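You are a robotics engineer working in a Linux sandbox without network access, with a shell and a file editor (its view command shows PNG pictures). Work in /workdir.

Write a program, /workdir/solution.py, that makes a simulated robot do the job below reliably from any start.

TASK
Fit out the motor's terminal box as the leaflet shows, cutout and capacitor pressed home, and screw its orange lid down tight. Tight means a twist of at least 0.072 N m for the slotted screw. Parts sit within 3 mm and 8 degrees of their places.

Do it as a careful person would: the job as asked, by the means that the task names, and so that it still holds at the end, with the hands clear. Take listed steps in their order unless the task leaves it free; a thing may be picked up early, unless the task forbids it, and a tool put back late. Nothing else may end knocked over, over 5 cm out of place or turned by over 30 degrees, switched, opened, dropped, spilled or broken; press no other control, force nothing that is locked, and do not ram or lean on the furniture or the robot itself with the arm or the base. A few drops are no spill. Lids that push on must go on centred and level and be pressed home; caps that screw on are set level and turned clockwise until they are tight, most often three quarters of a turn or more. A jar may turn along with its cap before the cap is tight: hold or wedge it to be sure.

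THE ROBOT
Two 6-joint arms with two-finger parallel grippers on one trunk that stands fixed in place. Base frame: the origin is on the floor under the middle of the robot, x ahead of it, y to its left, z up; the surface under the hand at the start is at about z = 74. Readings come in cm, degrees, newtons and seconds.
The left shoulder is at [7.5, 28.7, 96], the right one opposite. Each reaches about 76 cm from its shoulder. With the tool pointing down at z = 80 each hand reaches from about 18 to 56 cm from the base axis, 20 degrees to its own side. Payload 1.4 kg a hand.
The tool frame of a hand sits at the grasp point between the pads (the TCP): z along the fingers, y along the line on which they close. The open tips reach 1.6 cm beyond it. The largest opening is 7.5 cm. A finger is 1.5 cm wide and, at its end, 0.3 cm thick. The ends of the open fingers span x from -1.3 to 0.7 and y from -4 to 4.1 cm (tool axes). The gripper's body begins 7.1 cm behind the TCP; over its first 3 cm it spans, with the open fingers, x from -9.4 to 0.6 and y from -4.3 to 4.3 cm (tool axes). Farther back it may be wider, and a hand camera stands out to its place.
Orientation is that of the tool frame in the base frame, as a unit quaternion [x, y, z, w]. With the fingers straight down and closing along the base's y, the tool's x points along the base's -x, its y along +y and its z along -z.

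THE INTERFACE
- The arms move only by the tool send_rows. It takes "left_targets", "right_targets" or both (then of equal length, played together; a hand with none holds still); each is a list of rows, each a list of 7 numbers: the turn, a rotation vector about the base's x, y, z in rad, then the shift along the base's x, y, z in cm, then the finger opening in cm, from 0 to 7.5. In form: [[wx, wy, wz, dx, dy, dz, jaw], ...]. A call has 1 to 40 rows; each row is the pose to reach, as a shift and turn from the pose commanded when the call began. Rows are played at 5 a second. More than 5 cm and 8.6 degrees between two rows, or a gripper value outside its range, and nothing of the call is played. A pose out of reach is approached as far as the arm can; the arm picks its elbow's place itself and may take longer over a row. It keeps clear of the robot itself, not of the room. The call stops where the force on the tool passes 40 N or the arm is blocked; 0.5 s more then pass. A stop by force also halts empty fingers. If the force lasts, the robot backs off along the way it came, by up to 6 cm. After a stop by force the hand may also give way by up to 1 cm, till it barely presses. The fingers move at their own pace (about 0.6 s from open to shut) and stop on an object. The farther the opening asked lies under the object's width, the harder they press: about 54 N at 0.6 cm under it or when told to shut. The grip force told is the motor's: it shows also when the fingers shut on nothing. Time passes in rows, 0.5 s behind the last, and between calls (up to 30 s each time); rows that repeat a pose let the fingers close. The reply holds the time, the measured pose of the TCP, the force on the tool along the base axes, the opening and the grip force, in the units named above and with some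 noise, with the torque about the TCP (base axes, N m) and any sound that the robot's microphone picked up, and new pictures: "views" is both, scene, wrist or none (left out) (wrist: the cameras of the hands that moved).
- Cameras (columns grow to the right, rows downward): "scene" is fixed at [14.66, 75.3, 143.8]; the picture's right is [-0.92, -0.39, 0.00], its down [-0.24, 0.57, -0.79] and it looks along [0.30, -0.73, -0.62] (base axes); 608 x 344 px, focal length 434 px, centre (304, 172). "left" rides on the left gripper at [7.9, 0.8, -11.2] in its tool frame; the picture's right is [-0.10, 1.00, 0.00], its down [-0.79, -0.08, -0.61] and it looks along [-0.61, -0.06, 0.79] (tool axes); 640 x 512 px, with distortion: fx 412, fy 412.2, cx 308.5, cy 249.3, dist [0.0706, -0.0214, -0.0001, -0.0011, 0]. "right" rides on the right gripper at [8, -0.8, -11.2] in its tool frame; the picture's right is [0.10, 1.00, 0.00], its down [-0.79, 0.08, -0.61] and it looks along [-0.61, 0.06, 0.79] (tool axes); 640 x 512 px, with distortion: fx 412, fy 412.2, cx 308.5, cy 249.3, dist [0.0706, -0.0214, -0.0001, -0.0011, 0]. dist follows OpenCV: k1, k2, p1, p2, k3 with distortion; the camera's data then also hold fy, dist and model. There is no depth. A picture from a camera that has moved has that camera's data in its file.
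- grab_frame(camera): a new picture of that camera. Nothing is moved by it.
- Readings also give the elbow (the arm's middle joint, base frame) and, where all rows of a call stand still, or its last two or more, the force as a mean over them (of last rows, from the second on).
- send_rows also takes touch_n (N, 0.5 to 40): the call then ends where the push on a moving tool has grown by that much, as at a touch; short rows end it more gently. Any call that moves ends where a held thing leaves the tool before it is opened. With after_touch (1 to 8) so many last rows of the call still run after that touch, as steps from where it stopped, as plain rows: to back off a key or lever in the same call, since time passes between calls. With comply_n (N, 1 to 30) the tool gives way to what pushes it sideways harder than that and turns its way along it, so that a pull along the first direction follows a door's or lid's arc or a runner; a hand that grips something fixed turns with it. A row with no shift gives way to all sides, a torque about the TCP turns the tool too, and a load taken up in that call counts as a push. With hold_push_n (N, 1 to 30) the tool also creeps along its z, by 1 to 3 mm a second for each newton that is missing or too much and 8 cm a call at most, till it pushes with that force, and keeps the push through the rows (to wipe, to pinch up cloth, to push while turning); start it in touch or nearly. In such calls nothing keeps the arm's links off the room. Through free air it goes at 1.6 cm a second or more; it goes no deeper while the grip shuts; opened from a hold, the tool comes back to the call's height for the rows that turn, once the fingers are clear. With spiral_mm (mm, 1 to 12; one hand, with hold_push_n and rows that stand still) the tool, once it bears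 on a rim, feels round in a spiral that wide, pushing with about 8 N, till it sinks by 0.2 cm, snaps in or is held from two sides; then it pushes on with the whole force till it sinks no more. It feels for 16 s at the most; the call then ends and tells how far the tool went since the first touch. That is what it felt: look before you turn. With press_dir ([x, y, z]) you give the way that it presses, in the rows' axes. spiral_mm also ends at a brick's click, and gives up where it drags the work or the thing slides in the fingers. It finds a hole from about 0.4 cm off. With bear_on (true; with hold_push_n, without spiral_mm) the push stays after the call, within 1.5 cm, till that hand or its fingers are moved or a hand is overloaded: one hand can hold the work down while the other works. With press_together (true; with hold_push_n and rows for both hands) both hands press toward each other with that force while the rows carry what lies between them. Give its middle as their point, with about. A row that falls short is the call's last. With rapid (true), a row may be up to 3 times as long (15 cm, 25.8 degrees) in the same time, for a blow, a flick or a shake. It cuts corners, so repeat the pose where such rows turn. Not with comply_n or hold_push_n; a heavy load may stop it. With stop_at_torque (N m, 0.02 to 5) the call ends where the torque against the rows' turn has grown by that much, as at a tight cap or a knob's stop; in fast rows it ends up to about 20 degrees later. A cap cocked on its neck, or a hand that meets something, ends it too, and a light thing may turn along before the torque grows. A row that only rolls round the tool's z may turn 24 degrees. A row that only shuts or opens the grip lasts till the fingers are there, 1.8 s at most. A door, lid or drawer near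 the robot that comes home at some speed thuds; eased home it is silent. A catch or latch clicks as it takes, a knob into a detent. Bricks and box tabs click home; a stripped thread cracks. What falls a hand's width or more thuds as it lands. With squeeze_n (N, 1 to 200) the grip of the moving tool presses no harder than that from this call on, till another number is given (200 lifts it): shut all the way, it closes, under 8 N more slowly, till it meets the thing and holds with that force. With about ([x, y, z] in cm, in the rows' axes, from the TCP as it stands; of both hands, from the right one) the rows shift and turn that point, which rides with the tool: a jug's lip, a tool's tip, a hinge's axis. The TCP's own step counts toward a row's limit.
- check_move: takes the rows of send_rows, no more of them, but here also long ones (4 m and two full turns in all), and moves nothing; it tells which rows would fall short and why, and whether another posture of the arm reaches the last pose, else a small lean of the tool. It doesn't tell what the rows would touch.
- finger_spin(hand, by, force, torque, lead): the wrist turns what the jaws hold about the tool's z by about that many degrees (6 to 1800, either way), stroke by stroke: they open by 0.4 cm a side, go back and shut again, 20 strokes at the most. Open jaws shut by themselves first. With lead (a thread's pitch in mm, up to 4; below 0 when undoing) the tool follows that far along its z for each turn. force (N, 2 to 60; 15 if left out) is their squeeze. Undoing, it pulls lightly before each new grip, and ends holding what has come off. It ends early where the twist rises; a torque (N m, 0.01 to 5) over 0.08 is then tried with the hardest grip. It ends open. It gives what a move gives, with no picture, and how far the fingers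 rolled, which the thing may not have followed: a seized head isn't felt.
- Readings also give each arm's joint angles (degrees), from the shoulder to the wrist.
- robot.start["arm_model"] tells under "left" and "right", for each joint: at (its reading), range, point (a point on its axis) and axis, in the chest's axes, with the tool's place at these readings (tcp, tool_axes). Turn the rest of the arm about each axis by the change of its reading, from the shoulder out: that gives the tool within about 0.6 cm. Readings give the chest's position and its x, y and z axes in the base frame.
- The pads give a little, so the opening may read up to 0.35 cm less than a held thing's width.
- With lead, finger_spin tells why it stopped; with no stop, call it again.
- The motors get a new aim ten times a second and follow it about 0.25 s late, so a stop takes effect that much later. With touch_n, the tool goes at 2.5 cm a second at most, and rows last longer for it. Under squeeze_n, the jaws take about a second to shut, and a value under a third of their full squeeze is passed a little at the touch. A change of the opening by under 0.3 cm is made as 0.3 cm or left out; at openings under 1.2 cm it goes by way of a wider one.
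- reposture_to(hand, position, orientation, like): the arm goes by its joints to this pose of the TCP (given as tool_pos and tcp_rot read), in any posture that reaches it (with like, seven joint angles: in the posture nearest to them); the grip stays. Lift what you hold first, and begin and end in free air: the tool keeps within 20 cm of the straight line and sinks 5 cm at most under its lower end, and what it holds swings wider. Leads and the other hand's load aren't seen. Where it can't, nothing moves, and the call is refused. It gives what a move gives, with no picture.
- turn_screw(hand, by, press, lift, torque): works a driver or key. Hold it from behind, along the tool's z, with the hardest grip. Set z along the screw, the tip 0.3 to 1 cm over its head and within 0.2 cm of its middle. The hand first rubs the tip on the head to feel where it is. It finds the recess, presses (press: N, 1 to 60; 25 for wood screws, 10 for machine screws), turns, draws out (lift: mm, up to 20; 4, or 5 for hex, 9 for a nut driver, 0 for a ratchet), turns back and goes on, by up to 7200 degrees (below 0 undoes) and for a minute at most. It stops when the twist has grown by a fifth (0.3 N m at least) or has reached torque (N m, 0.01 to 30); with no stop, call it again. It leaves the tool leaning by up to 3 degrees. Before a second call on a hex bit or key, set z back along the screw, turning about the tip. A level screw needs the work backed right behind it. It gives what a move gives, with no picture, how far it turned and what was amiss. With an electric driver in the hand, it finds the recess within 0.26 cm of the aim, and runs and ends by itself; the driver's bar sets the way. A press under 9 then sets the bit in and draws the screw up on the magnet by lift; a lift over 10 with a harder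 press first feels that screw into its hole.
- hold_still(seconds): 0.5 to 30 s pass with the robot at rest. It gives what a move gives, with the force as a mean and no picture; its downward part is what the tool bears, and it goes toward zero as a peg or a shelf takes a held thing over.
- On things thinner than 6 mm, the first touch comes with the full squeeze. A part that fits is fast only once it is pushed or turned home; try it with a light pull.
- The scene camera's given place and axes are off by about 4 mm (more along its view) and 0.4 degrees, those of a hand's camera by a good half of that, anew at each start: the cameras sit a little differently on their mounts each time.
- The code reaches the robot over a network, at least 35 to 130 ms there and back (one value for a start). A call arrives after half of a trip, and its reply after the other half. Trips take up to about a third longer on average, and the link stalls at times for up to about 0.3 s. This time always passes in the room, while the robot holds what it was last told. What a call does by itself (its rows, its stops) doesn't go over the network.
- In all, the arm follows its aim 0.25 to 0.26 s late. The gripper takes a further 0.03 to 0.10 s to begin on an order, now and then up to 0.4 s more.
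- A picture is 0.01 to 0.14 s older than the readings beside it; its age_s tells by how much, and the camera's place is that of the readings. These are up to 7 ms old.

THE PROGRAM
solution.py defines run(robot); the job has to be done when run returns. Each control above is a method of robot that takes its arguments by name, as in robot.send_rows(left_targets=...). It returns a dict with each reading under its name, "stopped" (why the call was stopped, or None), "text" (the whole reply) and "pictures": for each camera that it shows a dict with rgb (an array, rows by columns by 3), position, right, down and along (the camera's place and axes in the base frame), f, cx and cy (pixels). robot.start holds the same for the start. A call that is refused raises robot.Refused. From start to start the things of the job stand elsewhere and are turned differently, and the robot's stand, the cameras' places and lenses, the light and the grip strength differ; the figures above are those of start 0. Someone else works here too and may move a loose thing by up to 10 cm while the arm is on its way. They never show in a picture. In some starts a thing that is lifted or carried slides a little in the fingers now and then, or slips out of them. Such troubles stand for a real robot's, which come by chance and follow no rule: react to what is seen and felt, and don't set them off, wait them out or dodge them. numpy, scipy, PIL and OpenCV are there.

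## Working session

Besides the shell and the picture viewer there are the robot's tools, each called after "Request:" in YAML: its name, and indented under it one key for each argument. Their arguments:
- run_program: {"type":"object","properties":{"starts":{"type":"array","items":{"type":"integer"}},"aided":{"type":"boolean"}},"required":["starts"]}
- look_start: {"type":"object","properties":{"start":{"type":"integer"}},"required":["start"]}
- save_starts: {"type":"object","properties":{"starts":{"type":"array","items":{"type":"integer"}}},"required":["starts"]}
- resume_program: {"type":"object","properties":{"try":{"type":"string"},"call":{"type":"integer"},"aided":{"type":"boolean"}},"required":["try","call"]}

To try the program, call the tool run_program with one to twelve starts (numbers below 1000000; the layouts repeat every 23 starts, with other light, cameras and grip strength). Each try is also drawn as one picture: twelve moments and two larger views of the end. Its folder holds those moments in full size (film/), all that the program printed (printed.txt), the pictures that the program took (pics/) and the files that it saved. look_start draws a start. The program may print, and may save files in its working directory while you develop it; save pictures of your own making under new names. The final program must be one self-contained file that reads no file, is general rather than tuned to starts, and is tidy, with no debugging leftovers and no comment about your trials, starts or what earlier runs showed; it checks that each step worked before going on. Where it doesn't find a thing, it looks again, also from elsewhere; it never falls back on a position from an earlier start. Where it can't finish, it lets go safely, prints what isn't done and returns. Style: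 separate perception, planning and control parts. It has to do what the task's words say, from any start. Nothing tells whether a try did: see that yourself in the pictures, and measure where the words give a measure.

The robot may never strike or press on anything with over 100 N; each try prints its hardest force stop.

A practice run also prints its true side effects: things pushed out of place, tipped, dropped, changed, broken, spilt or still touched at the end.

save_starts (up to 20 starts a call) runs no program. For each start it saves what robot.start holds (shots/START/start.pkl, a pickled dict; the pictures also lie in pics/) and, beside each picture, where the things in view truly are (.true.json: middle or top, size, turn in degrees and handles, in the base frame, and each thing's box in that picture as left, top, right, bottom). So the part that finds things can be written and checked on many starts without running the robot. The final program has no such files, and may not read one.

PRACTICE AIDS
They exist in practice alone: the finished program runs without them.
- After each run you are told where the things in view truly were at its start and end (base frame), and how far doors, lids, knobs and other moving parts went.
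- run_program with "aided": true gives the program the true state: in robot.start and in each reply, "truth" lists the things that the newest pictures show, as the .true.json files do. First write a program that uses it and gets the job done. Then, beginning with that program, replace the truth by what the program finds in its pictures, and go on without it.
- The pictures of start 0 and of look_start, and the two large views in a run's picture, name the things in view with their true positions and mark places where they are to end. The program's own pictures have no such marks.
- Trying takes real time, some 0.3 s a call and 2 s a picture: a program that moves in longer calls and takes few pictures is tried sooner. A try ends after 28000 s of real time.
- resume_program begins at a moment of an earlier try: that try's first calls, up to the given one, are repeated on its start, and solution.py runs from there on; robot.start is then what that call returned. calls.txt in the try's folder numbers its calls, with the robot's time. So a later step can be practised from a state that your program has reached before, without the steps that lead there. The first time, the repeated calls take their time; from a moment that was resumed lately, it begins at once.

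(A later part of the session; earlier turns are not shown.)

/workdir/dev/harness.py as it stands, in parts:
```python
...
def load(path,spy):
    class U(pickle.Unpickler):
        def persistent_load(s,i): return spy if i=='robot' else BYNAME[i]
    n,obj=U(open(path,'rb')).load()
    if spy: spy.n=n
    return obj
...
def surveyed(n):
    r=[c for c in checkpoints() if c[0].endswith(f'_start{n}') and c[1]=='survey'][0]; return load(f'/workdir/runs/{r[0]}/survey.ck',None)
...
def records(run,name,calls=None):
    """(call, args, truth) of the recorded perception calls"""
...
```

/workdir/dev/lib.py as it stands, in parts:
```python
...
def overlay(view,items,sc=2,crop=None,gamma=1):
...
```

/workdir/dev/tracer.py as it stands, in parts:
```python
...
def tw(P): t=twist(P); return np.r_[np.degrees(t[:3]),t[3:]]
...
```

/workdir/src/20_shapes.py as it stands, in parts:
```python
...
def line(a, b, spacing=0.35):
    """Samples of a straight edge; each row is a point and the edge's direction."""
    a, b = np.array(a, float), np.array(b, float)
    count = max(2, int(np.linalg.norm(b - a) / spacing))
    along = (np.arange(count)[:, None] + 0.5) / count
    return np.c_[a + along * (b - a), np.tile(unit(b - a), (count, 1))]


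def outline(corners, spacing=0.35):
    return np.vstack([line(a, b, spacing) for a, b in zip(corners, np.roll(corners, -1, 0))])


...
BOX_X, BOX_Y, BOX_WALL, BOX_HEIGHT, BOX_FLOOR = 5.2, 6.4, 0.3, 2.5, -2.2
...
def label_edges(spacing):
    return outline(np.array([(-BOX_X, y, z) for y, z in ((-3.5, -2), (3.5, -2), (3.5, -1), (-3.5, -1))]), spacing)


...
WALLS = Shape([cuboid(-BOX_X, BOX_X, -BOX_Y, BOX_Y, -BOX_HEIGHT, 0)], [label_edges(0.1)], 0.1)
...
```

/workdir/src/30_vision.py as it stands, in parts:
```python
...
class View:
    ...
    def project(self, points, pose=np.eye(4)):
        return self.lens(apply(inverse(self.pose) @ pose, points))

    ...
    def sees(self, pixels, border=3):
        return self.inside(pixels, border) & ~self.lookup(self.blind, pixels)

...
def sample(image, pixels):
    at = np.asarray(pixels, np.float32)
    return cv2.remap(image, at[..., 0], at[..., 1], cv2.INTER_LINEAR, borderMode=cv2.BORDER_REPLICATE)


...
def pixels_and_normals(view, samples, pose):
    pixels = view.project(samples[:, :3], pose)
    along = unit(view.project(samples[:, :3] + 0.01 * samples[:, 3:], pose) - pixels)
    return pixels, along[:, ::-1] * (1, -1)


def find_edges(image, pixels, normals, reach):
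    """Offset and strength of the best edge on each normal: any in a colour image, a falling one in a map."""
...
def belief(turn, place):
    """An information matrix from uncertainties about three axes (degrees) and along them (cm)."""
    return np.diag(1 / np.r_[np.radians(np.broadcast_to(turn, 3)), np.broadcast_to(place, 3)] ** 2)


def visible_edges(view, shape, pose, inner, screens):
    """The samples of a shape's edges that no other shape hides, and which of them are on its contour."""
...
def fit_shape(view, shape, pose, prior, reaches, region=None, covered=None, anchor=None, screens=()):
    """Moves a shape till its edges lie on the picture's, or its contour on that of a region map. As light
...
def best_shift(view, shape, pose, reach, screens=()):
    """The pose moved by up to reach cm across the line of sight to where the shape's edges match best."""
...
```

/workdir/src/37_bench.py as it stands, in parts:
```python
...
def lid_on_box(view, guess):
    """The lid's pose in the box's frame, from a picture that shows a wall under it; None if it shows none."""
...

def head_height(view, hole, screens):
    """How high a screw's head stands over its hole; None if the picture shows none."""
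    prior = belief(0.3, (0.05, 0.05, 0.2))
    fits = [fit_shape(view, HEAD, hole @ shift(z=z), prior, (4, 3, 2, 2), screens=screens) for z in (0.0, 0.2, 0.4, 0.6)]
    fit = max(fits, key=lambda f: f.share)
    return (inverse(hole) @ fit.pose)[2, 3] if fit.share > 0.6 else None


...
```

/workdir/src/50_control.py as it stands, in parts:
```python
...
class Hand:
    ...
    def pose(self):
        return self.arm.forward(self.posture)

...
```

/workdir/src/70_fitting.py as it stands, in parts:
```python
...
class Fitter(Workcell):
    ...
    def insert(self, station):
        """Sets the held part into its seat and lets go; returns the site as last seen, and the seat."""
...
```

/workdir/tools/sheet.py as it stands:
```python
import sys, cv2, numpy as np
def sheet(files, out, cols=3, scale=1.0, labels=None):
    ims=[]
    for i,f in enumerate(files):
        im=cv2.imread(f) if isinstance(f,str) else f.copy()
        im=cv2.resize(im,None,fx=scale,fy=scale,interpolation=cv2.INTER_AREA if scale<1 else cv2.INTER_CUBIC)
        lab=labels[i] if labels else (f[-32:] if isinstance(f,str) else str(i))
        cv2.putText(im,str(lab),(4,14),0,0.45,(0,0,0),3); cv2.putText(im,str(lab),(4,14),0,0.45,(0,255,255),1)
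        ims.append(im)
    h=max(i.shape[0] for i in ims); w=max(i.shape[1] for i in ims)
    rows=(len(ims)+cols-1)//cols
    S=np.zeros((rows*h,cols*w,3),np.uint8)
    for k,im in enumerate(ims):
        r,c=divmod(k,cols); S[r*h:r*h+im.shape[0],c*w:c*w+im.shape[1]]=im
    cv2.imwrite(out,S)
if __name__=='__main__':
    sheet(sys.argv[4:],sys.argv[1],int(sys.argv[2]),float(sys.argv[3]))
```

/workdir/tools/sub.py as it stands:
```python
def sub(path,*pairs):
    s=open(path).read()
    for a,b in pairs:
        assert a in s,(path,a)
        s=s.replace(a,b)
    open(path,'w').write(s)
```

View /workdir/tmp/side.jpg

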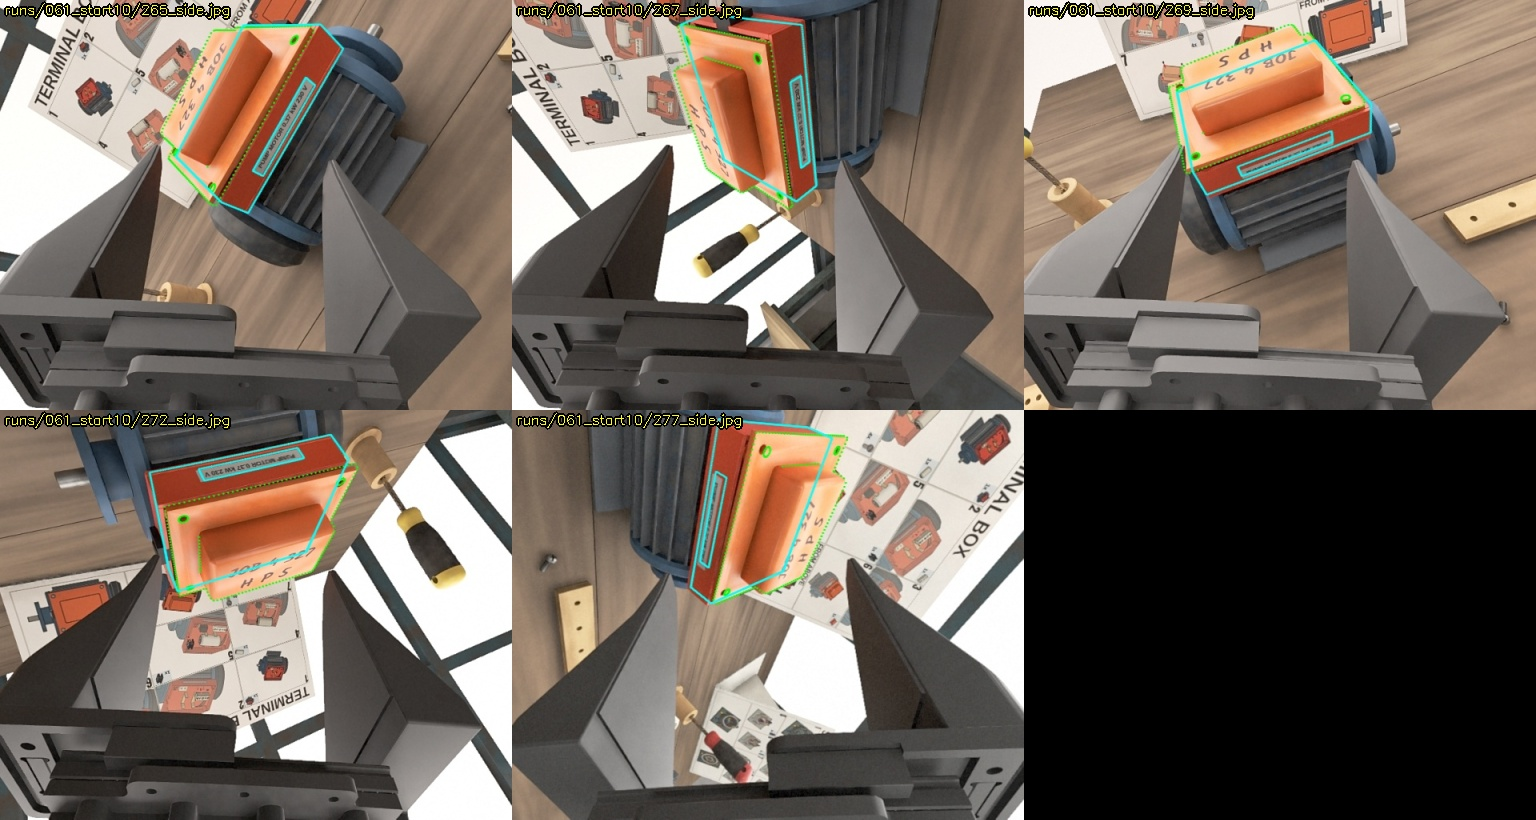

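```bash
cd /workdir/dev; cat > t3.py <<'EOF'
from tracer import *
from sheet import sheet
def lid_on_box2(view, guess):
    lid = fit_shape(view, LID.shape, guess, belief(2, 0.5), (8, 5, 3, 2, 2))
    prior, screens = belief((0.7, 0.7, 0.5), (0.1, 0.4, 0.2)), [(LID.shape, lid.pose)]
    level = frame(guess[:3,:3], lid.pose[:3,3])
    starts = [level @ shift(0, y, z) for y in (0, -0.4, 0.4) for z in (0, -0.3)]
    fits=[fit_shape(view, WALLS, s, prior, (6, 4, 3, 2, 2), screens=screens) for s in starts]
    print([(f.count,round(f.share,2),tw(inverse(f.pose)@lid.pose)[3:].round(2).tolist()) for f in fits])
    box=max(fits,key=lambda f:f.count)
    return lid,box
ims=[]
for n,(v,g),t in records('061_start10','lid_on_box'):
    lid,box=lid_on_box2(v,g)
    print(n,unit(g[:3,3]-v.pose[:3,3])@g[:3,:3],tw(inverse(box.pose)@lid.pose),tw(inverse(g)@lid.pose)[:3],np.degrees(g[2,:2]),lid.share,box.share)
    ims.append(overlay(v,[(LID.shape,lid.pose),(WALLS,box.pose)],2,(*v.project(np.array([g[:3,3]]))[0],290,290)))
cv2.imwrite('../tmp/side.jpg',np.vstack([np.hstack(ims[:3]),np.hstack(ims[3:]+[ims[0]*0])]))
EOF
python t3.py
```

```text
[(143, np.float64(0.43), [-0.05, 0.06, -0.01]), (192, np.float64(0.56), [-0.14, 0.29, 0.28]), (349, np.float64(0.77), [0.28, 0.42, -0.2]), (203, np.float64(0.58), [0.02, 0.42, 0.28]), (137, np.float64(0.41), [-0.07, -0.15, -0.0]), (148, np.float64(0.43), [-0.1, -0.13, 0.3])]
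265 [ 0.89 -0.07 -0.45] [ 2.06  2.99  0.52  0.28  0.42 -0.2 ] [ 1.24  0.05 -0.15] [0.64 0.28] 0.9324324324324325 0.7721238938053098
[(250, np.float64(0.57), [-0.25, -0.05, 0.23]), (303, np.float64(0.68), [-0.11, -0.0, 0.33]), (241, np.float64(0.54), [0.08, 0.43, -0.09]), (215, np.float64(0.48), [0.04, 0.36, 0.39]), (228, np.float64(0.53), [0.03, -0.67, 0.03]), (240, np.float64(0.56), [-0.07, -0.72, 0.33])]
267 [ 0.77  0.45 -0.46] [ 1.39  1.04 -0.32 -0.11 -0.    0.33] [ 0.18 -0.24 -0.03] [1.29 1.4 ] 0.9819819819819819 0.6839729119638827
[(190, np.float64(0.56), [0.03, 0.02, 0.12]), (153, np.float64(0.44), [0.06, 0.04, 0.42]), (245, np.float64(0.69), [0.15, 0.45, 0.0]), (217, np.float64(0.63), [0.1, 0.45, 0.39]), (190, np.float64(0.57), [0.01, -0.15, 0.13]), (151, np.float64(0.44), [-0.06, -0.1, 0.55])]
269 [ 0.82 -0.07 -0.57] [-0.23 -0.18  0.39  0.15  0.45  0.  ] [0.14 0.35 0.06] [-0.64 -0.18] 0.6116504854368932 0.6882022471910112
[(254, np.float64(0.58), [-0.32, -0.01, 0.39]), (305, np.float64(0.69), [-0.06, 0.12, 0.28]), (270, np.float64(0.63), [0.1, 0.43, -0.0]), (173, np.float64(0.41), [0.04, 0.39, 0.42]), (190, np.float64(0.48), [-0.1, -0.29, 0.15]), (246, np.float64(0.6), [-0.02, -0.27, 0.29])]
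272 [ 0.79  0.33 -0.52] [ 1.27  1.42 -0.13 -0.06  0.12  0.28] [ 0.59 -0.42 -0.21] [1.65 0.94] 0.9276018099547512 0.6900452488687783
[(152, np.float64(0.35), [-0.01, -0.04, -0.06]), (204, np.float64(0.46), [-0.01, 0.04, 0.44]), (190, np.float64(0.44), [0.03, 0.28, -0.05]), (290, np.float64(0.67), [-0.05, 0.4, 0.53]), (102, np.float64(0.26), [0.02, -0.47, -0.04]), (157, np.float64(0.41), [-0.01, -0.39, 0.44])]
277 [ 0.78 -0.4  -0.48] [ 2.23 -1.14  0.78 -0.05  0.4   0.53] [ 0.06 -0.28  0.15] [-0.02  1.4 ] 0.6846846846846847 0.6728538283062645
```

View /workdir/tmp/side.jpg

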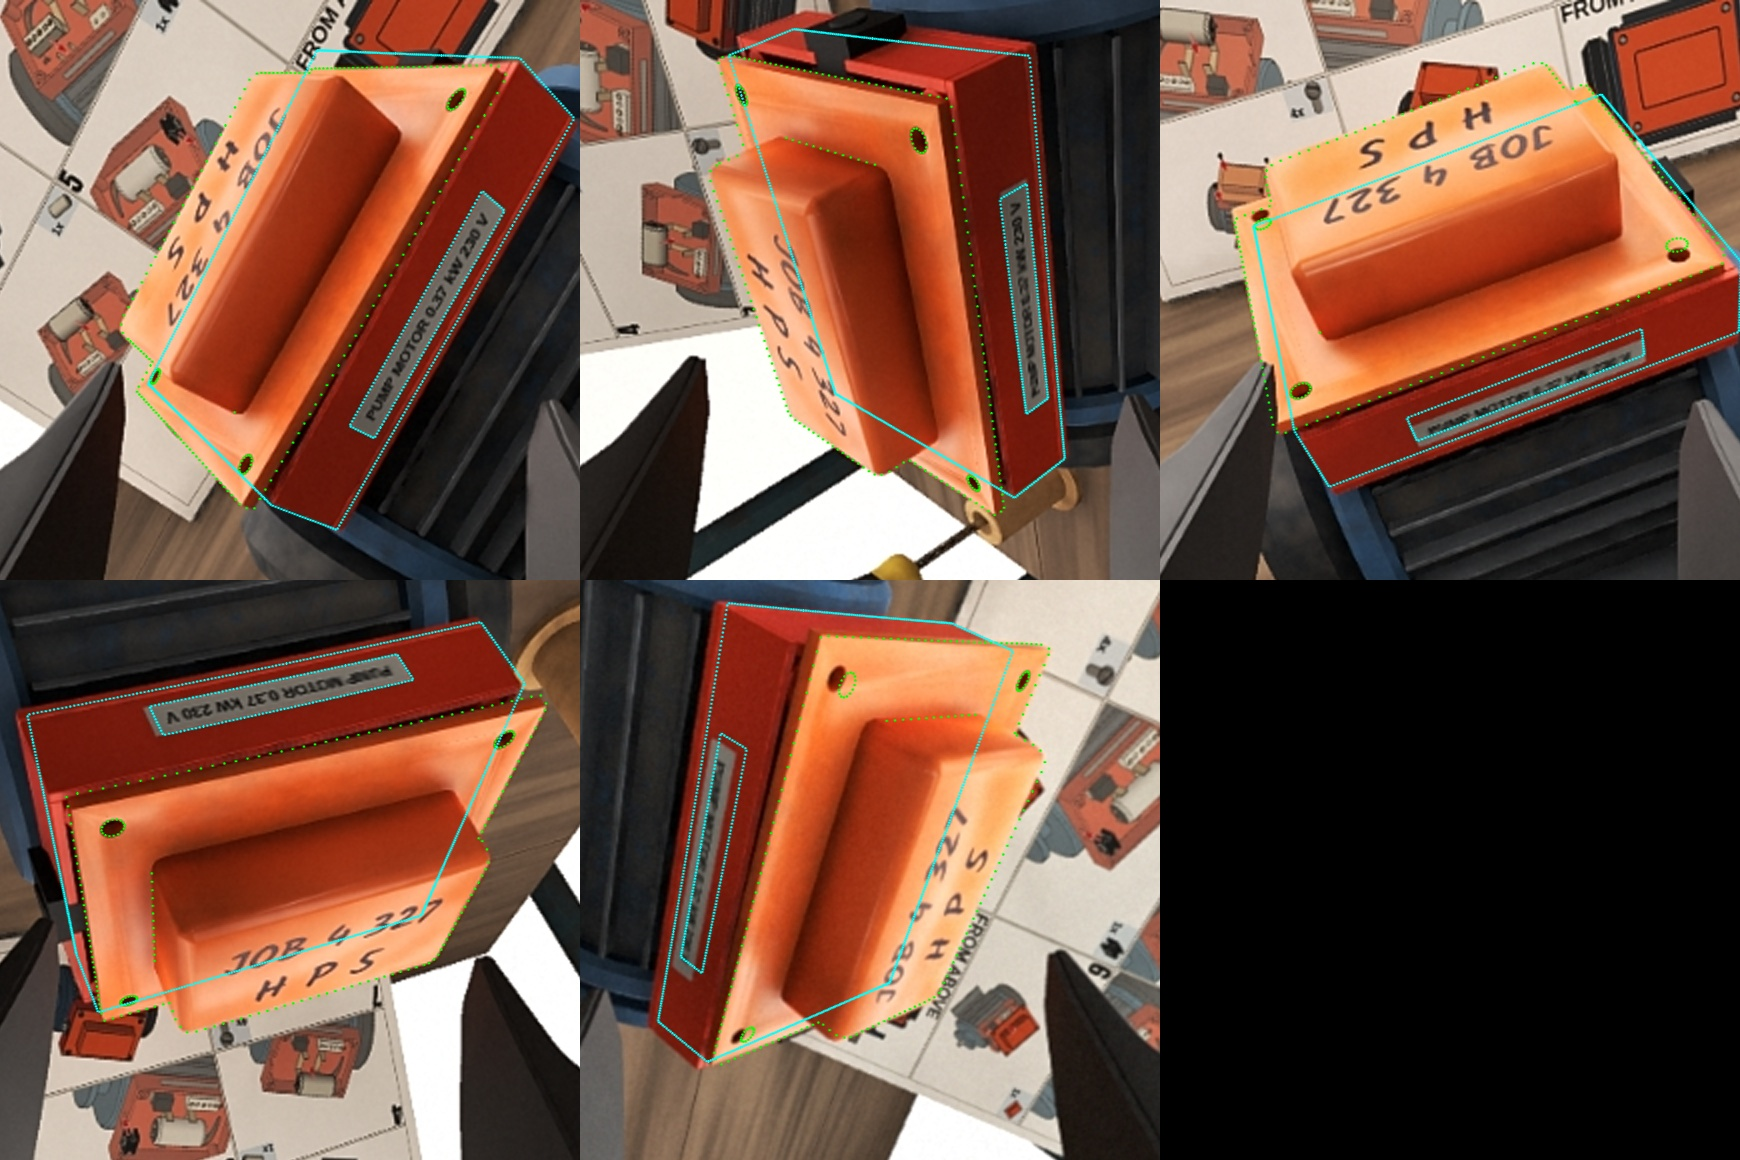

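```bash
cd /workdir/dev; cat > t3.py <<'EOF'
from tracer import *
from sheet import sheet
def lid_on_box2(view, guess):
    level = frame(rz(heading(guess[:3,0])), guess[:3,3])
    tilts=[np.eye(3), rx(3), rx(-3), ry(3), ry(-3)]
    starts=[best_shift(view,LID.shape,level@frame(t),0.8) for t in tilts]
    fits=[fit_shape(view, LID.shape, s, belief(3, 0.7), (8, 5, 3, 2, 2)) for s in starts]
    print([round(f.share,2) for f in fits])
    lid=max(fits,key=lambda f:f.share)
    prior, screens = belief((0.7, 0.7, 0.5), (0.3, 0.4, 0.3)), [(LID.shape, lid.pose)]
    level[:3,3]=lid.pose[:3,3]
    starts = [level, best_shift(view,WALLS,level,0.8,screens)]
    fits=[fit_shape(view, WALLS, s, prior, (6, 4, 3, 2, 2), screens=screens,anchor=level) for s in starts]
    print([(f.count,round(f.share,2),tw(inverse(f.pose)@lid.pose)[3:].round(2).tolist()) for f in fits])
    box=max(fits,key=lambda f:f.count)
    return lid,box
ims=[]
for n,(v,g),t in records('061_start10','lid_on_box'):
    lid,box=lid_on_box2(v,g)
    print(n,unit(g[:3,3]-v.pose[:3,3])@g[:3,:3],tw(inverse(box.pose)@lid.pose),np.degrees(lid.pose[2,:2]),np.degrees(box.pose[2,:2]),lid.share,box.share)
    ims.append(overlay(v,[(LID.shape,lid.pose),(WALLS,box.pose)],2,(*v.project(np.array([g[:3,3]]))[0],290,290)))
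cv2.imwrite('../tmp/side.jpg',np.vstack([np.hstack(ims[:3]),np.hstack(ims[3:]+[ims[0]*0])]))
EOF
python t3.py
```

```text
[np.float64(0.92), np.float64(0.92), np.float64(0.75), np.float64(0.68), np.float64(0.94)]
[(151, np.float64(0.45), [-0.23, 0.1, 0.15]), (149, np.float64(0.43), [0.03, 0.42, 0.33])]
265 [ 0.89 -0.07 -0.45] [ 1.28 -1.01 -0.12 -0.23  0.1   0.15] [0.6  1.53] [-0.41  0.25] 0.9369369369369369 0.45345345345345345
[np.float64(0.62), np.float64(0.79), np.float64(0.58), np.float64(0.62), np.float64(0.98)]
[(250, np.float64(0.57), [-0.51, -0.29, 0.52]), (245, np.float64(0.55), [0.04, 0.36, 0.42])]
267 [ 0.77  0.45 -0.46] [ 1.34 -1.86  0.19 -0.51 -0.29  0.52] [1.53 1.59] [-0.33  0.25] 0.9819819819819819 0.5707762557077626
[np.float64(0.61), np.float64(0.91), np.float64(0.61), np.float64(0.7), np.float64(0.91)]
[(191, np.float64(0.57), [0.1, 0.02, -0.03]), (213, np.float64(0.62), [0.08, 0.42, 0.34])]
269 [ 0.82 -0.07 -0.57] [ 1.5  -0.88  0.02  0.08  0.42  0.34] [0.87 1.62] [-0.01  0.12] 0.9073170731707317 0.615606936416185
[np.float64(0.65), np.float64(0.97), np.float64(0.64), np.float64(0.72), np.float64(0.88)]
[(273, np.float64(0.62), [-0.41, -0.05, 0.55]), (203, np.float64(0.48), [0.07, 0.39, 0.43])]
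272 [ 0.79  0.33 -0.52] [ 1.35 -2.68 -0.05 -0.41 -0.05  0.55] [2.07 1.6 ] [-0.61  0.24] 0.9683257918552036 0.6247139588100686
[np.float64(0.62), np.float64(0.69), np.float64(0.59), np.float64(0.7), np.float64(0.61)]
[(171, np.float64(0.4), [0.04, 0.28, 0.06]), (294, np.float64(0.68), [0.49, 0.37, 0.33])]
277 [ 0.78 -0.4  -0.48] [ 1.82 -0.53  0.53  0.49  0.37  0.33] [0.27 1.47] [-0.27 -0.36] 0.7027027027027027 0.6758620689655173
```

```bash
cd /workdir/dev; sed -i 's/box=max(fits,key=lambda f:f.count)/box=fits[1]/; s/,2,(\*v.project(np.array(\[g\[:3,3\]\]))\[0\],290,290))/,3,(*v.project(apply(g,[(-5.2,0,-1)]))[0],250,250),.6)/' t3.py; sed -i "s#^cv2.imwrite.*#cv2.imwrite('../tmp/side.jpg',np.vstack([np.hstack(ims[:2]),np.hstack(ims[2:4])]))#" t3.py; python t3.py >/dev/null
```

```text
(no output)
```

View /workdir/tmp/side.jpg

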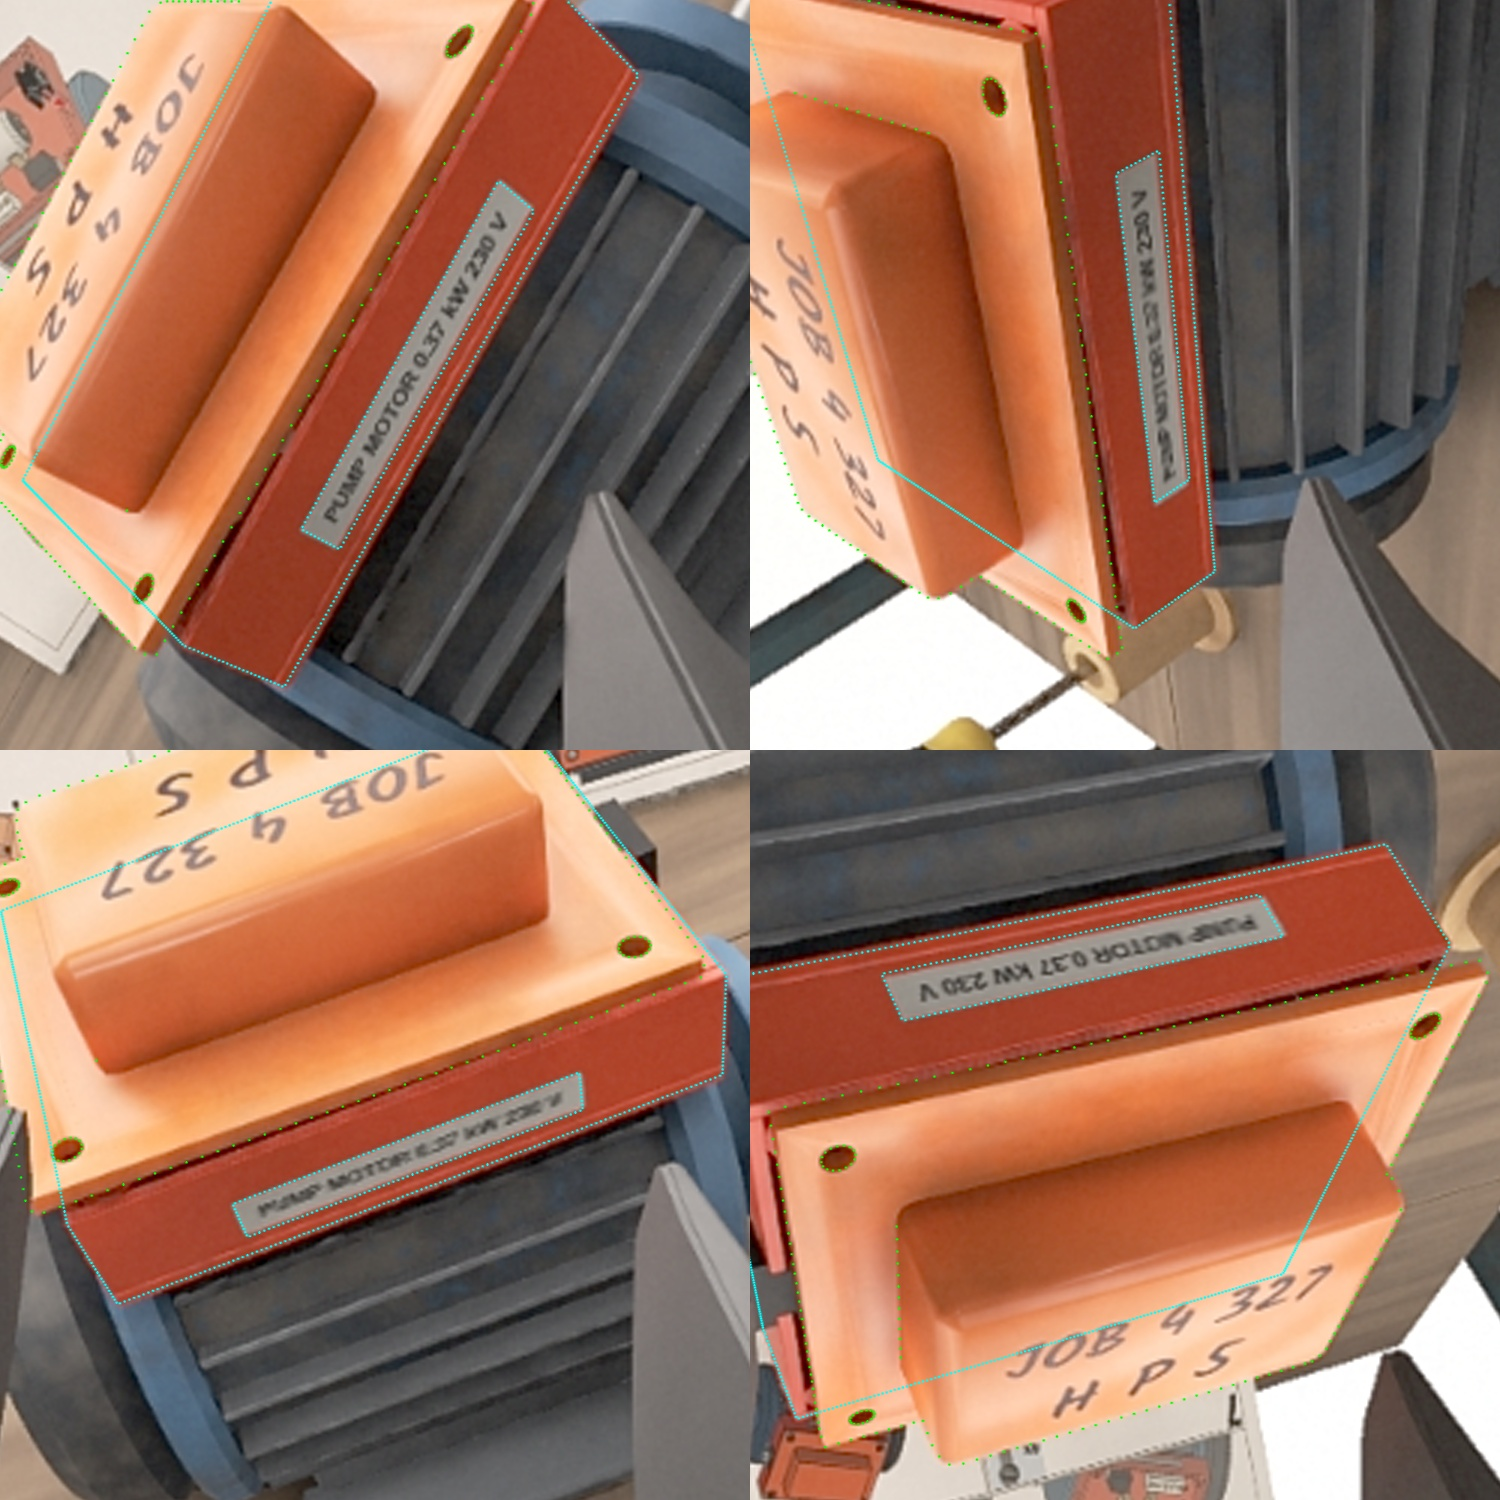

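```bash
cd /workdir/dev; cat >> t3.py <<'EOF'
for n,(v,g),t in records('061_start10','lid_on_box',[265,272]):
    lid,box=lid_on_box2(v,g)
    s,cont=visible_edges(v,WALLS,box.pose,True,[(LID.shape,lid.pose)])
    px,nm=pixels_and_normals(v,s,box.pose); off,st=find_edges(v.image,px,nm,2)
    for k in range(0,len(s),14): print(s[k,:3],cont[k],round(off[k],2),round(st[k]),v.sees(px[k]))
EOF
python t3.py | tail -64 | cut -c1-70 | paste - - 
```

```text
[(171, np.float64(0.4), [0.04, 0.28, 0.06]), (294, np.float64(0.68), [	277 [ 0.78 -0.4  -0.48] [ 1.82 -0.53  0.53  0.49  0.37  0.33] [0.27 1.
[np.float64(0.92), np.float64(0.92), np.float64(0.75), np.float64(0.68	[(151, np.float64(0.45), [-0.23, 0.1, 0.15]), (149, np.float64(0.43), 
[-5.2  -6.35 -2.5 ] True 1.43 31 True	[-5.2  -4.95 -2.5 ] True 1.53 61 True
[-5.2  -3.55 -2.5 ] True 1.52 51 True	[-5.2  -2.15 -2.5 ] True 1.67 47 True
[-5.2  -0.75 -2.5 ] True 1.48 53 True	[-5.2   0.65 -2.5 ] True 1.57 51 True
[-5.2   2.05 -2.5 ] True 1.58 59 True	[-5.2   3.45 -2.5 ] True 1.58 55 True
[-5.2   4.85 -2.5 ] True 1.57 54 True	[-5.2   6.25 -2.5 ] True 1.37 34 True
[-5.2   6.4  -1.25] True 0.91 43 True	[-5.05  6.4   0.  ] True 0.12 27 True
[-5.2  -6.4  -0.55] True 0.43 40 True	[-5.2  -6.4  -1.95] True 0.86 53 True
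[-5.2  -2.65 -2.  ] False -1.23 49 True	[-5.2  -1.25 -2.  ] False -1.04 51 True
[-5.2   0.15 -2.  ] False -1.04 52 True	[-5.2   1.55 -2.  ] False -1.1 49 True
[-5.2   2.95 -2.  ] False -1.0 47 True	[-5.2   3.5  -1.15] False 0.71 39 True
[-5.2   2.25 -1.  ] False -0.01 46 True	[-5.2   0.85 -1.  ] False -0.02 45 True
[-5.2  -0.55 -1.  ] False 0.04 47 True	[-5.2  -1.95 -1.  ] False 0.02 47 True
[-5.2  -3.35 -1.  ] False 0.06 48 True	[np.float64(0.65), np.float64(0.97), np.float64(0.64), np.float64(0.72
[(273, np.float64(0.62), [-0.41, -0.05, 0.55]), (203, np.float64(0.48)	[-5.15  6.4   0.  ] True 0.21 43 True
[ 5.2  -6.4  -0.75] True 0.64 76 True	[ 5.2  -6.4  -2.15] True 0.57 49 False
[ 4.15 -6.4  -2.5 ] True 1.29 8 False	[ 2.75 -6.4  -2.5 ] True 1.5 3 True
[ 1.35 -6.4  -2.5 ] True -3.0 0 True	[-0.05 -6.4  -2.5 ] True 0.03 65 True
[-1.45 -6.4  -2.5 ] True 0.72 55 True	[-2.85 -6.4  -2.5 ] True 0.64 67 True
[-4.25 -6.4  -2.5 ] True 0.72 59 True	[-5.2  -5.95 -2.5 ] True 1.39 64 True
[-5.2  -4.55 -2.5 ] True 1.18 66 True	[-5.2  -3.15 -2.5 ] True 1.39 62 True
[-5.2  -1.75 -2.5 ] True 1.31 61 True	[-5.2  -0.35 -2.5 ] True 1.14 67 True
[-5.2   1.05 -2.5 ] True 1.13 72 True	[-5.2   2.45 -2.5 ] True 1.12 67 True
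[-5.2   3.85 -2.5 ] True 1.11 60 True	[-5.2   5.25 -2.5 ] True 0.79 41 True
[-5.2   6.4  -2.25] True 0.05 38 True	[-5.2   6.4  -0.85] True 0.56 24 True
[-5.2  -2.95 -2.  ] False -1.48 55 True	[-5.2  -1.55 -2.  ] False -1.16 53 True
[-5.2  -0.15 -2.  ] False -1.31 52 True	[-5.2   1.25 -2.  ] False -1.34 54 True
[-5.2   2.65 -2.  ] False -1.36 55 True	[-5.2   3.5  -1.45] False 1.28 47 True
[-5.2   2.55 -1.  ] False 0.01 46 True	[-5.2   1.15 -1.  ] False -0.09 44 True
[-5.2  -0.25 -1.  ] False 0.03 47 True	[-5.2  -1.65 -1.  ] False -0.17 45 True
[-5.2  -3.05 -1.  ] False -0.08 47 True	[-5.2  -3.5  -1.95] False 0.3 13 True
```

```bash
cd /workdir/dev; cat > t4.py <<'EOF'
from tracer import *
E={'bottom':(line((-5.2,-5,-2.5),(-5.2,5,-2.5),.2),-Z),'lab_lo':(line((-5.2,-3,-2),(-5.2,3,-2),.2),-Z),'lab_hi':(line((-5.2,-3,-1),(-5.2,3,-1),.2),Z),'rim':(line((-5.2,-5,0),(-5.2,5,0),.2),Z),
 'lab+':(line((-5.2,3.5,-1.8),(-5.2,3.5,-1.2),.1),Y),'lab-':(line((-5.2,-3.5,-1.8),(-5.2,-3.5,-1.2),.1),-Y),'end+':(line((-5.2,6.4,-2.2),(-5.2,6.4,-.3),.1),Y),'end-':(line((-5.2,-6.4,-2.2),(-5.2,-6.4,-.3),.1),-Y)}
rows=[]
print(list(E))
for n in (0,2,3,4,5,6,7,8,9,11,12,14,15,17,18,19,20,21,22):
    c=surveyed(n)
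    for v,f in c.sightings.items():
        if not f: continue
        B=v.pose@f.pose; s=unit(B[:3,3]-v.pose[:3,3])@B[:3,:3]; d=np.linalg.norm(B[:3,3]-v.pose[:3,3])
        if s[0]<0.62 or d>34: continue
        r=[]
        for k,(sm,dirn) in E.items():
            px,nm=pixels_and_normals(v,sm,B); ok=v.sees(px)
            off,st=find_edges(v.image,px,nm,2); per=np.sum((v.project(sm[:,:3]+.1*dirn,B)-px)*nm,1)*10
            ok&=st>10
            r.append(np.median((off/per)[ok]) if ok.sum()>3 else np.nan)
        rows.append(r)
        if len(rows)<14: print(n,s,round(d),np.array(r))
print(len(rows),np.nanmedian(rows,0).round(3),np.nanstd(rows,0).round(3))
EOF
python t4.py
```

```text
['bottom', 'lab_lo', 'lab_hi', 'rim', 'lab+', 'lab-', 'end+', 'end-']
5 [ 0.63 -0.14 -0.76] 29 [ 0.03 -0.07  0.01  0.01  0.01  0.04   nan  0.01]
7 [ 0.62  0.08 -0.78] 33 [ 0.04 -0.04  0.04 -0.    0.03  0.03  0.01 -0.01]
9 [ 0.63  0.25 -0.74] 32 [ 0.03 -0.06  0.02 -0.01  0.07 -0.01 -0.    0.04]
9 [ 0.63  0.3  -0.71] 32 [ 0.01 -0.3  -0.15 -0.02  0.06   nan -0.09 -0.07]
4 [ 0.03 -0.07  0.02 -0.01  0.05  0.03 -0.    0.  ] [0.01 0.1  0.07 0.01 0.02 0.02 0.04 0.04]
```

```bash
cd /workdir/dev; python - <<'EOF' | tail -40
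exec(open('t3.py').read().split('ims=[]')[0].replace('    print(','    (lambda *a:0)('))
for n,(v,g),t in records('061_start10','lid_on_box',[265]):
    lid,box=lid_on_box2(v,g)
    for z in np.arange(0.2,-2.9,-0.08):
        p=v.project(np.array([(-5.2,y,z) for y in np.linspace(3.25,3.35,5)]),box.pose)
        print(round(z,2),sample(v.rgb.astype(np.float32),p[None]).mean((0,1)).round(),end=' | ')
    im=overlay(v,[(WALLS,box.pose)],12,(*v.project(apply(box.pose,[(-5.2,3.5,-1.5)]))[0],70,70),.8); cv2.imwrite('../tmp/side.jpg',im)
EOF
```

```text
0.2 [52.  3.  1.] | 0.12 [104.  27.  18.] | 0.04 [127.  32.  19.] | -0.04 [127.  32.  20.] | -0.12 [109.  21.  10.] | -0.2 [105.  22.  10.] | -0.28 [104.  21.   9.] | -0.36 [103.  21.   9.] | -0.44 [104.  21.   9.] | -0.52 [104.  22.  10.] | -0.6 [105.  23.  10.] | -0.68 [105.  22.  11.] | -0.76 [104.  22.  12.] | -0.84 [102.  23.  11.] | -0.92 [94. 25. 14.] | -1.0 [97. 52. 43.] | -1.08 [102.  82.  75.] | -1.16 [93. 85. 78.] | -1.24 [92. 87. 79.] | -1.32 [91. 87. 80.] | -1.4 [92. 87. 80.] | -1.48 [92. 87. 80.] | -1.56 [93. 88. 80.] | -1.64 [92. 87. 80.] | -1.72 [94. 87. 80.] | -1.8 [98. 87. 79.] | -1.88 [108.  79.  72.] | -1.96 [94. 40. 31.] | -2.04 [94. 22. 12.] | -2.12 [98. 21.  9.] | -2.2 [102.  23.  12.] | -2.28 [114.  32.  21.] | -2.36 [105.  22.  11.] | -2.44 [101.  22.  10.] | -2.52 [95. 27. 16.] | -2.6 [62. 16. 10.] | -2.68 [20.  1.  0.] | -2.76 [8. 2. 1.] | -2.84 [6. 4. 3.] | 
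```

View /workdir/tmp/side.jpg

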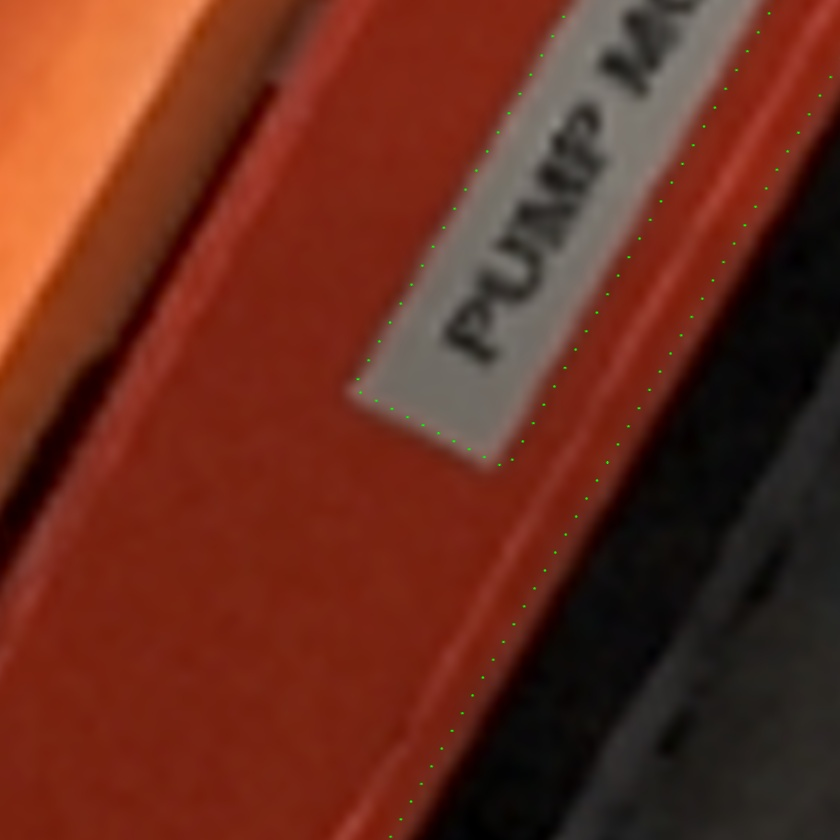

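```bash
cd /workdir; python - <<'EOF'
import sys; sys.path.insert(0,'tools')
from sub import sub
sub('src/20_shapes.py',("""    return outline(np.array([(-BOX_X, y, z) for y, z in ((-3.5, -2), (3.5, -2), (3.5, -1), (-3.5, -1))]), spacing)""",
"""    return outline(np.array([(-BOX_X - 0.03, 3.53 * i, z) for i, z in ((-1, -1.85), (1, -1.85), (1, -0.93), (-1, -0.93))]), spacing)"""))
s=open('src/35_finding.py').read()
a=s.index('def lid_on_box'); b=s.index('def head_height')
s=s[:a]+'''def lid_on_box(view, box):
    """The lid's pose in the box's frame, from a picture that shows a wall under it; None if it shows none."""
    starts = [best_shift(view, LID.shape, box @ frame(tilt), 1.2) for tilt in (np.eye(3), rx(3), rx(-3), ry(3), ry(-3))]
    lid = max((fit_shape(view, LID.shape, s, belief(3, 0.7), (8, 5, 3, 2, 2)) for s in starts), key=lambda f: f.share)
    under, screens = frame(box[:3, :3], lid.pose[:3, 3]), [(LID.shape, lid.pose)]
    starts = [under, best_shift(view, WALLS, under, 0.8, screens)]
    fits = [fit_shape(view, WALLS, s, belief(0.6, (0.15, 0.4, 0.3)), (5, 3, 2, 2), anchor=under, screens=screens) for s in starts]
    walls = max(fits, key=lambda f: f.share)
    clear = min(lid.share, walls.share) > 0.7 and walls.information[4, 4] > 0.03**-2
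    return inverse(walls.pose) @ lid.pose if clear else None


'''+s[b:]
open('src/35_finding.py','w').write(s)
EOF
cd dev; cat > t3.py <<'EOF'
from tracer import *
c=load('/workdir/runs/060_start10/s5.ck',None)
f0=lib.fit_shape
def fs(v,s,*a,**k):
    r=f0(v,s,*a,**k); print(round(r.share,2),end=' '); return r
lib.fit_shape=fs
for n,(v,g),t in records('061_start10','lid_on_box'):
    r=lib.lid_on_box(v,c.box); print(n,None if r is None else tw(r))
EOF
python t3.py
```

```text
0.44 0.96 0.96 0.78 0.77 0.97 0.96 265 None
0.52 0.93 0.65 0.78 0.6 0.68 0.4 267 None
0.54 0.74 0.9 0.64 0.79 0.61 0.9 269 None
0.49 0.76 0.47 0.78 0.51 0.93 0.5 272 None
0.63 0.62 0.98 0.64 0.98 0.44 0.7 277 [ 0.82 -2.53  0.59  0.25  0.26  0.26]Traceback (most recent call last):
  File "<stdin>", line 6, in <module>
ValueError: substring not found
```

```bash
cd /workdir; python - <<'EOF'
s=open('src/37_bench.py').read()
a=s.index('def lid_on_box'); b=s.index('def head_height')
s=s[:a]+'''def lid_on_box(view, box):
    """The lid's pose in the box's frame, from a picture that shows a wall under it; None if it shows none."""
    starts = [best_shift(view, LID.shape, box @ frame(tilt), 1.2) for tilt in (np.eye(3), rx(3), rx(-3), ry(3), ry(-3))]
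    lid = max((fit_shape(view, LID.shape, s, belief(3, 0.7), (8, 5, 3, 2, 2)) for s in starts), key=lambda f: f.share)
    under, screens = frame(box[:3, :3], lid.pose[:3, 3]), [(LID.shape, lid.pose)]
    starts = [under, best_shift(view, WALLS, under, 0.8, screens)]
    fits = [fit_shape(view, WALLS, s, belief(0.6, (0.15, 0.4, 0.3)), (5, 3, 2, 2), anchor=under, screens=screens) for s in starts]
    walls = max(fits, key=lambda f: f.share)
    clear = min(lid.share, walls.share) > 0.7 and walls.information[4, 4] > 0.03**-2
    return inverse(walls.pose) @ lid.pose if clear else None


'''+s[b:]
open('src/37_bench.py','w').write(s)
EOF
cd dev; python t3.py
```

```text
0.93 0.92 0.51 0.68 0.94 0.58 0.99 265 [ 1.58 -1.18  0.09  0.04  0.42  0.38]
0.97 0.58 0.61 0.7 0.96 0.5 0.93 267 [ 1.52 -1.63  0.29  0.08  0.37  0.42]
0.57 0.9 0.62 0.71 0.91 0.45 0.98 269 [ 1.41 -1.44 -0.01  0.09  0.42  0.42]
0.94 0.66 0.62 0.72 0.88 0.58 0.92 272 [ 1.72 -2.03  0.33  0.1   0.4   0.43]
0.67 0.68 0.44 0.63 0.92 0.43 1.0 277 [ 1.57 -2.16  0.16  0.08  0.47  0.47]
```

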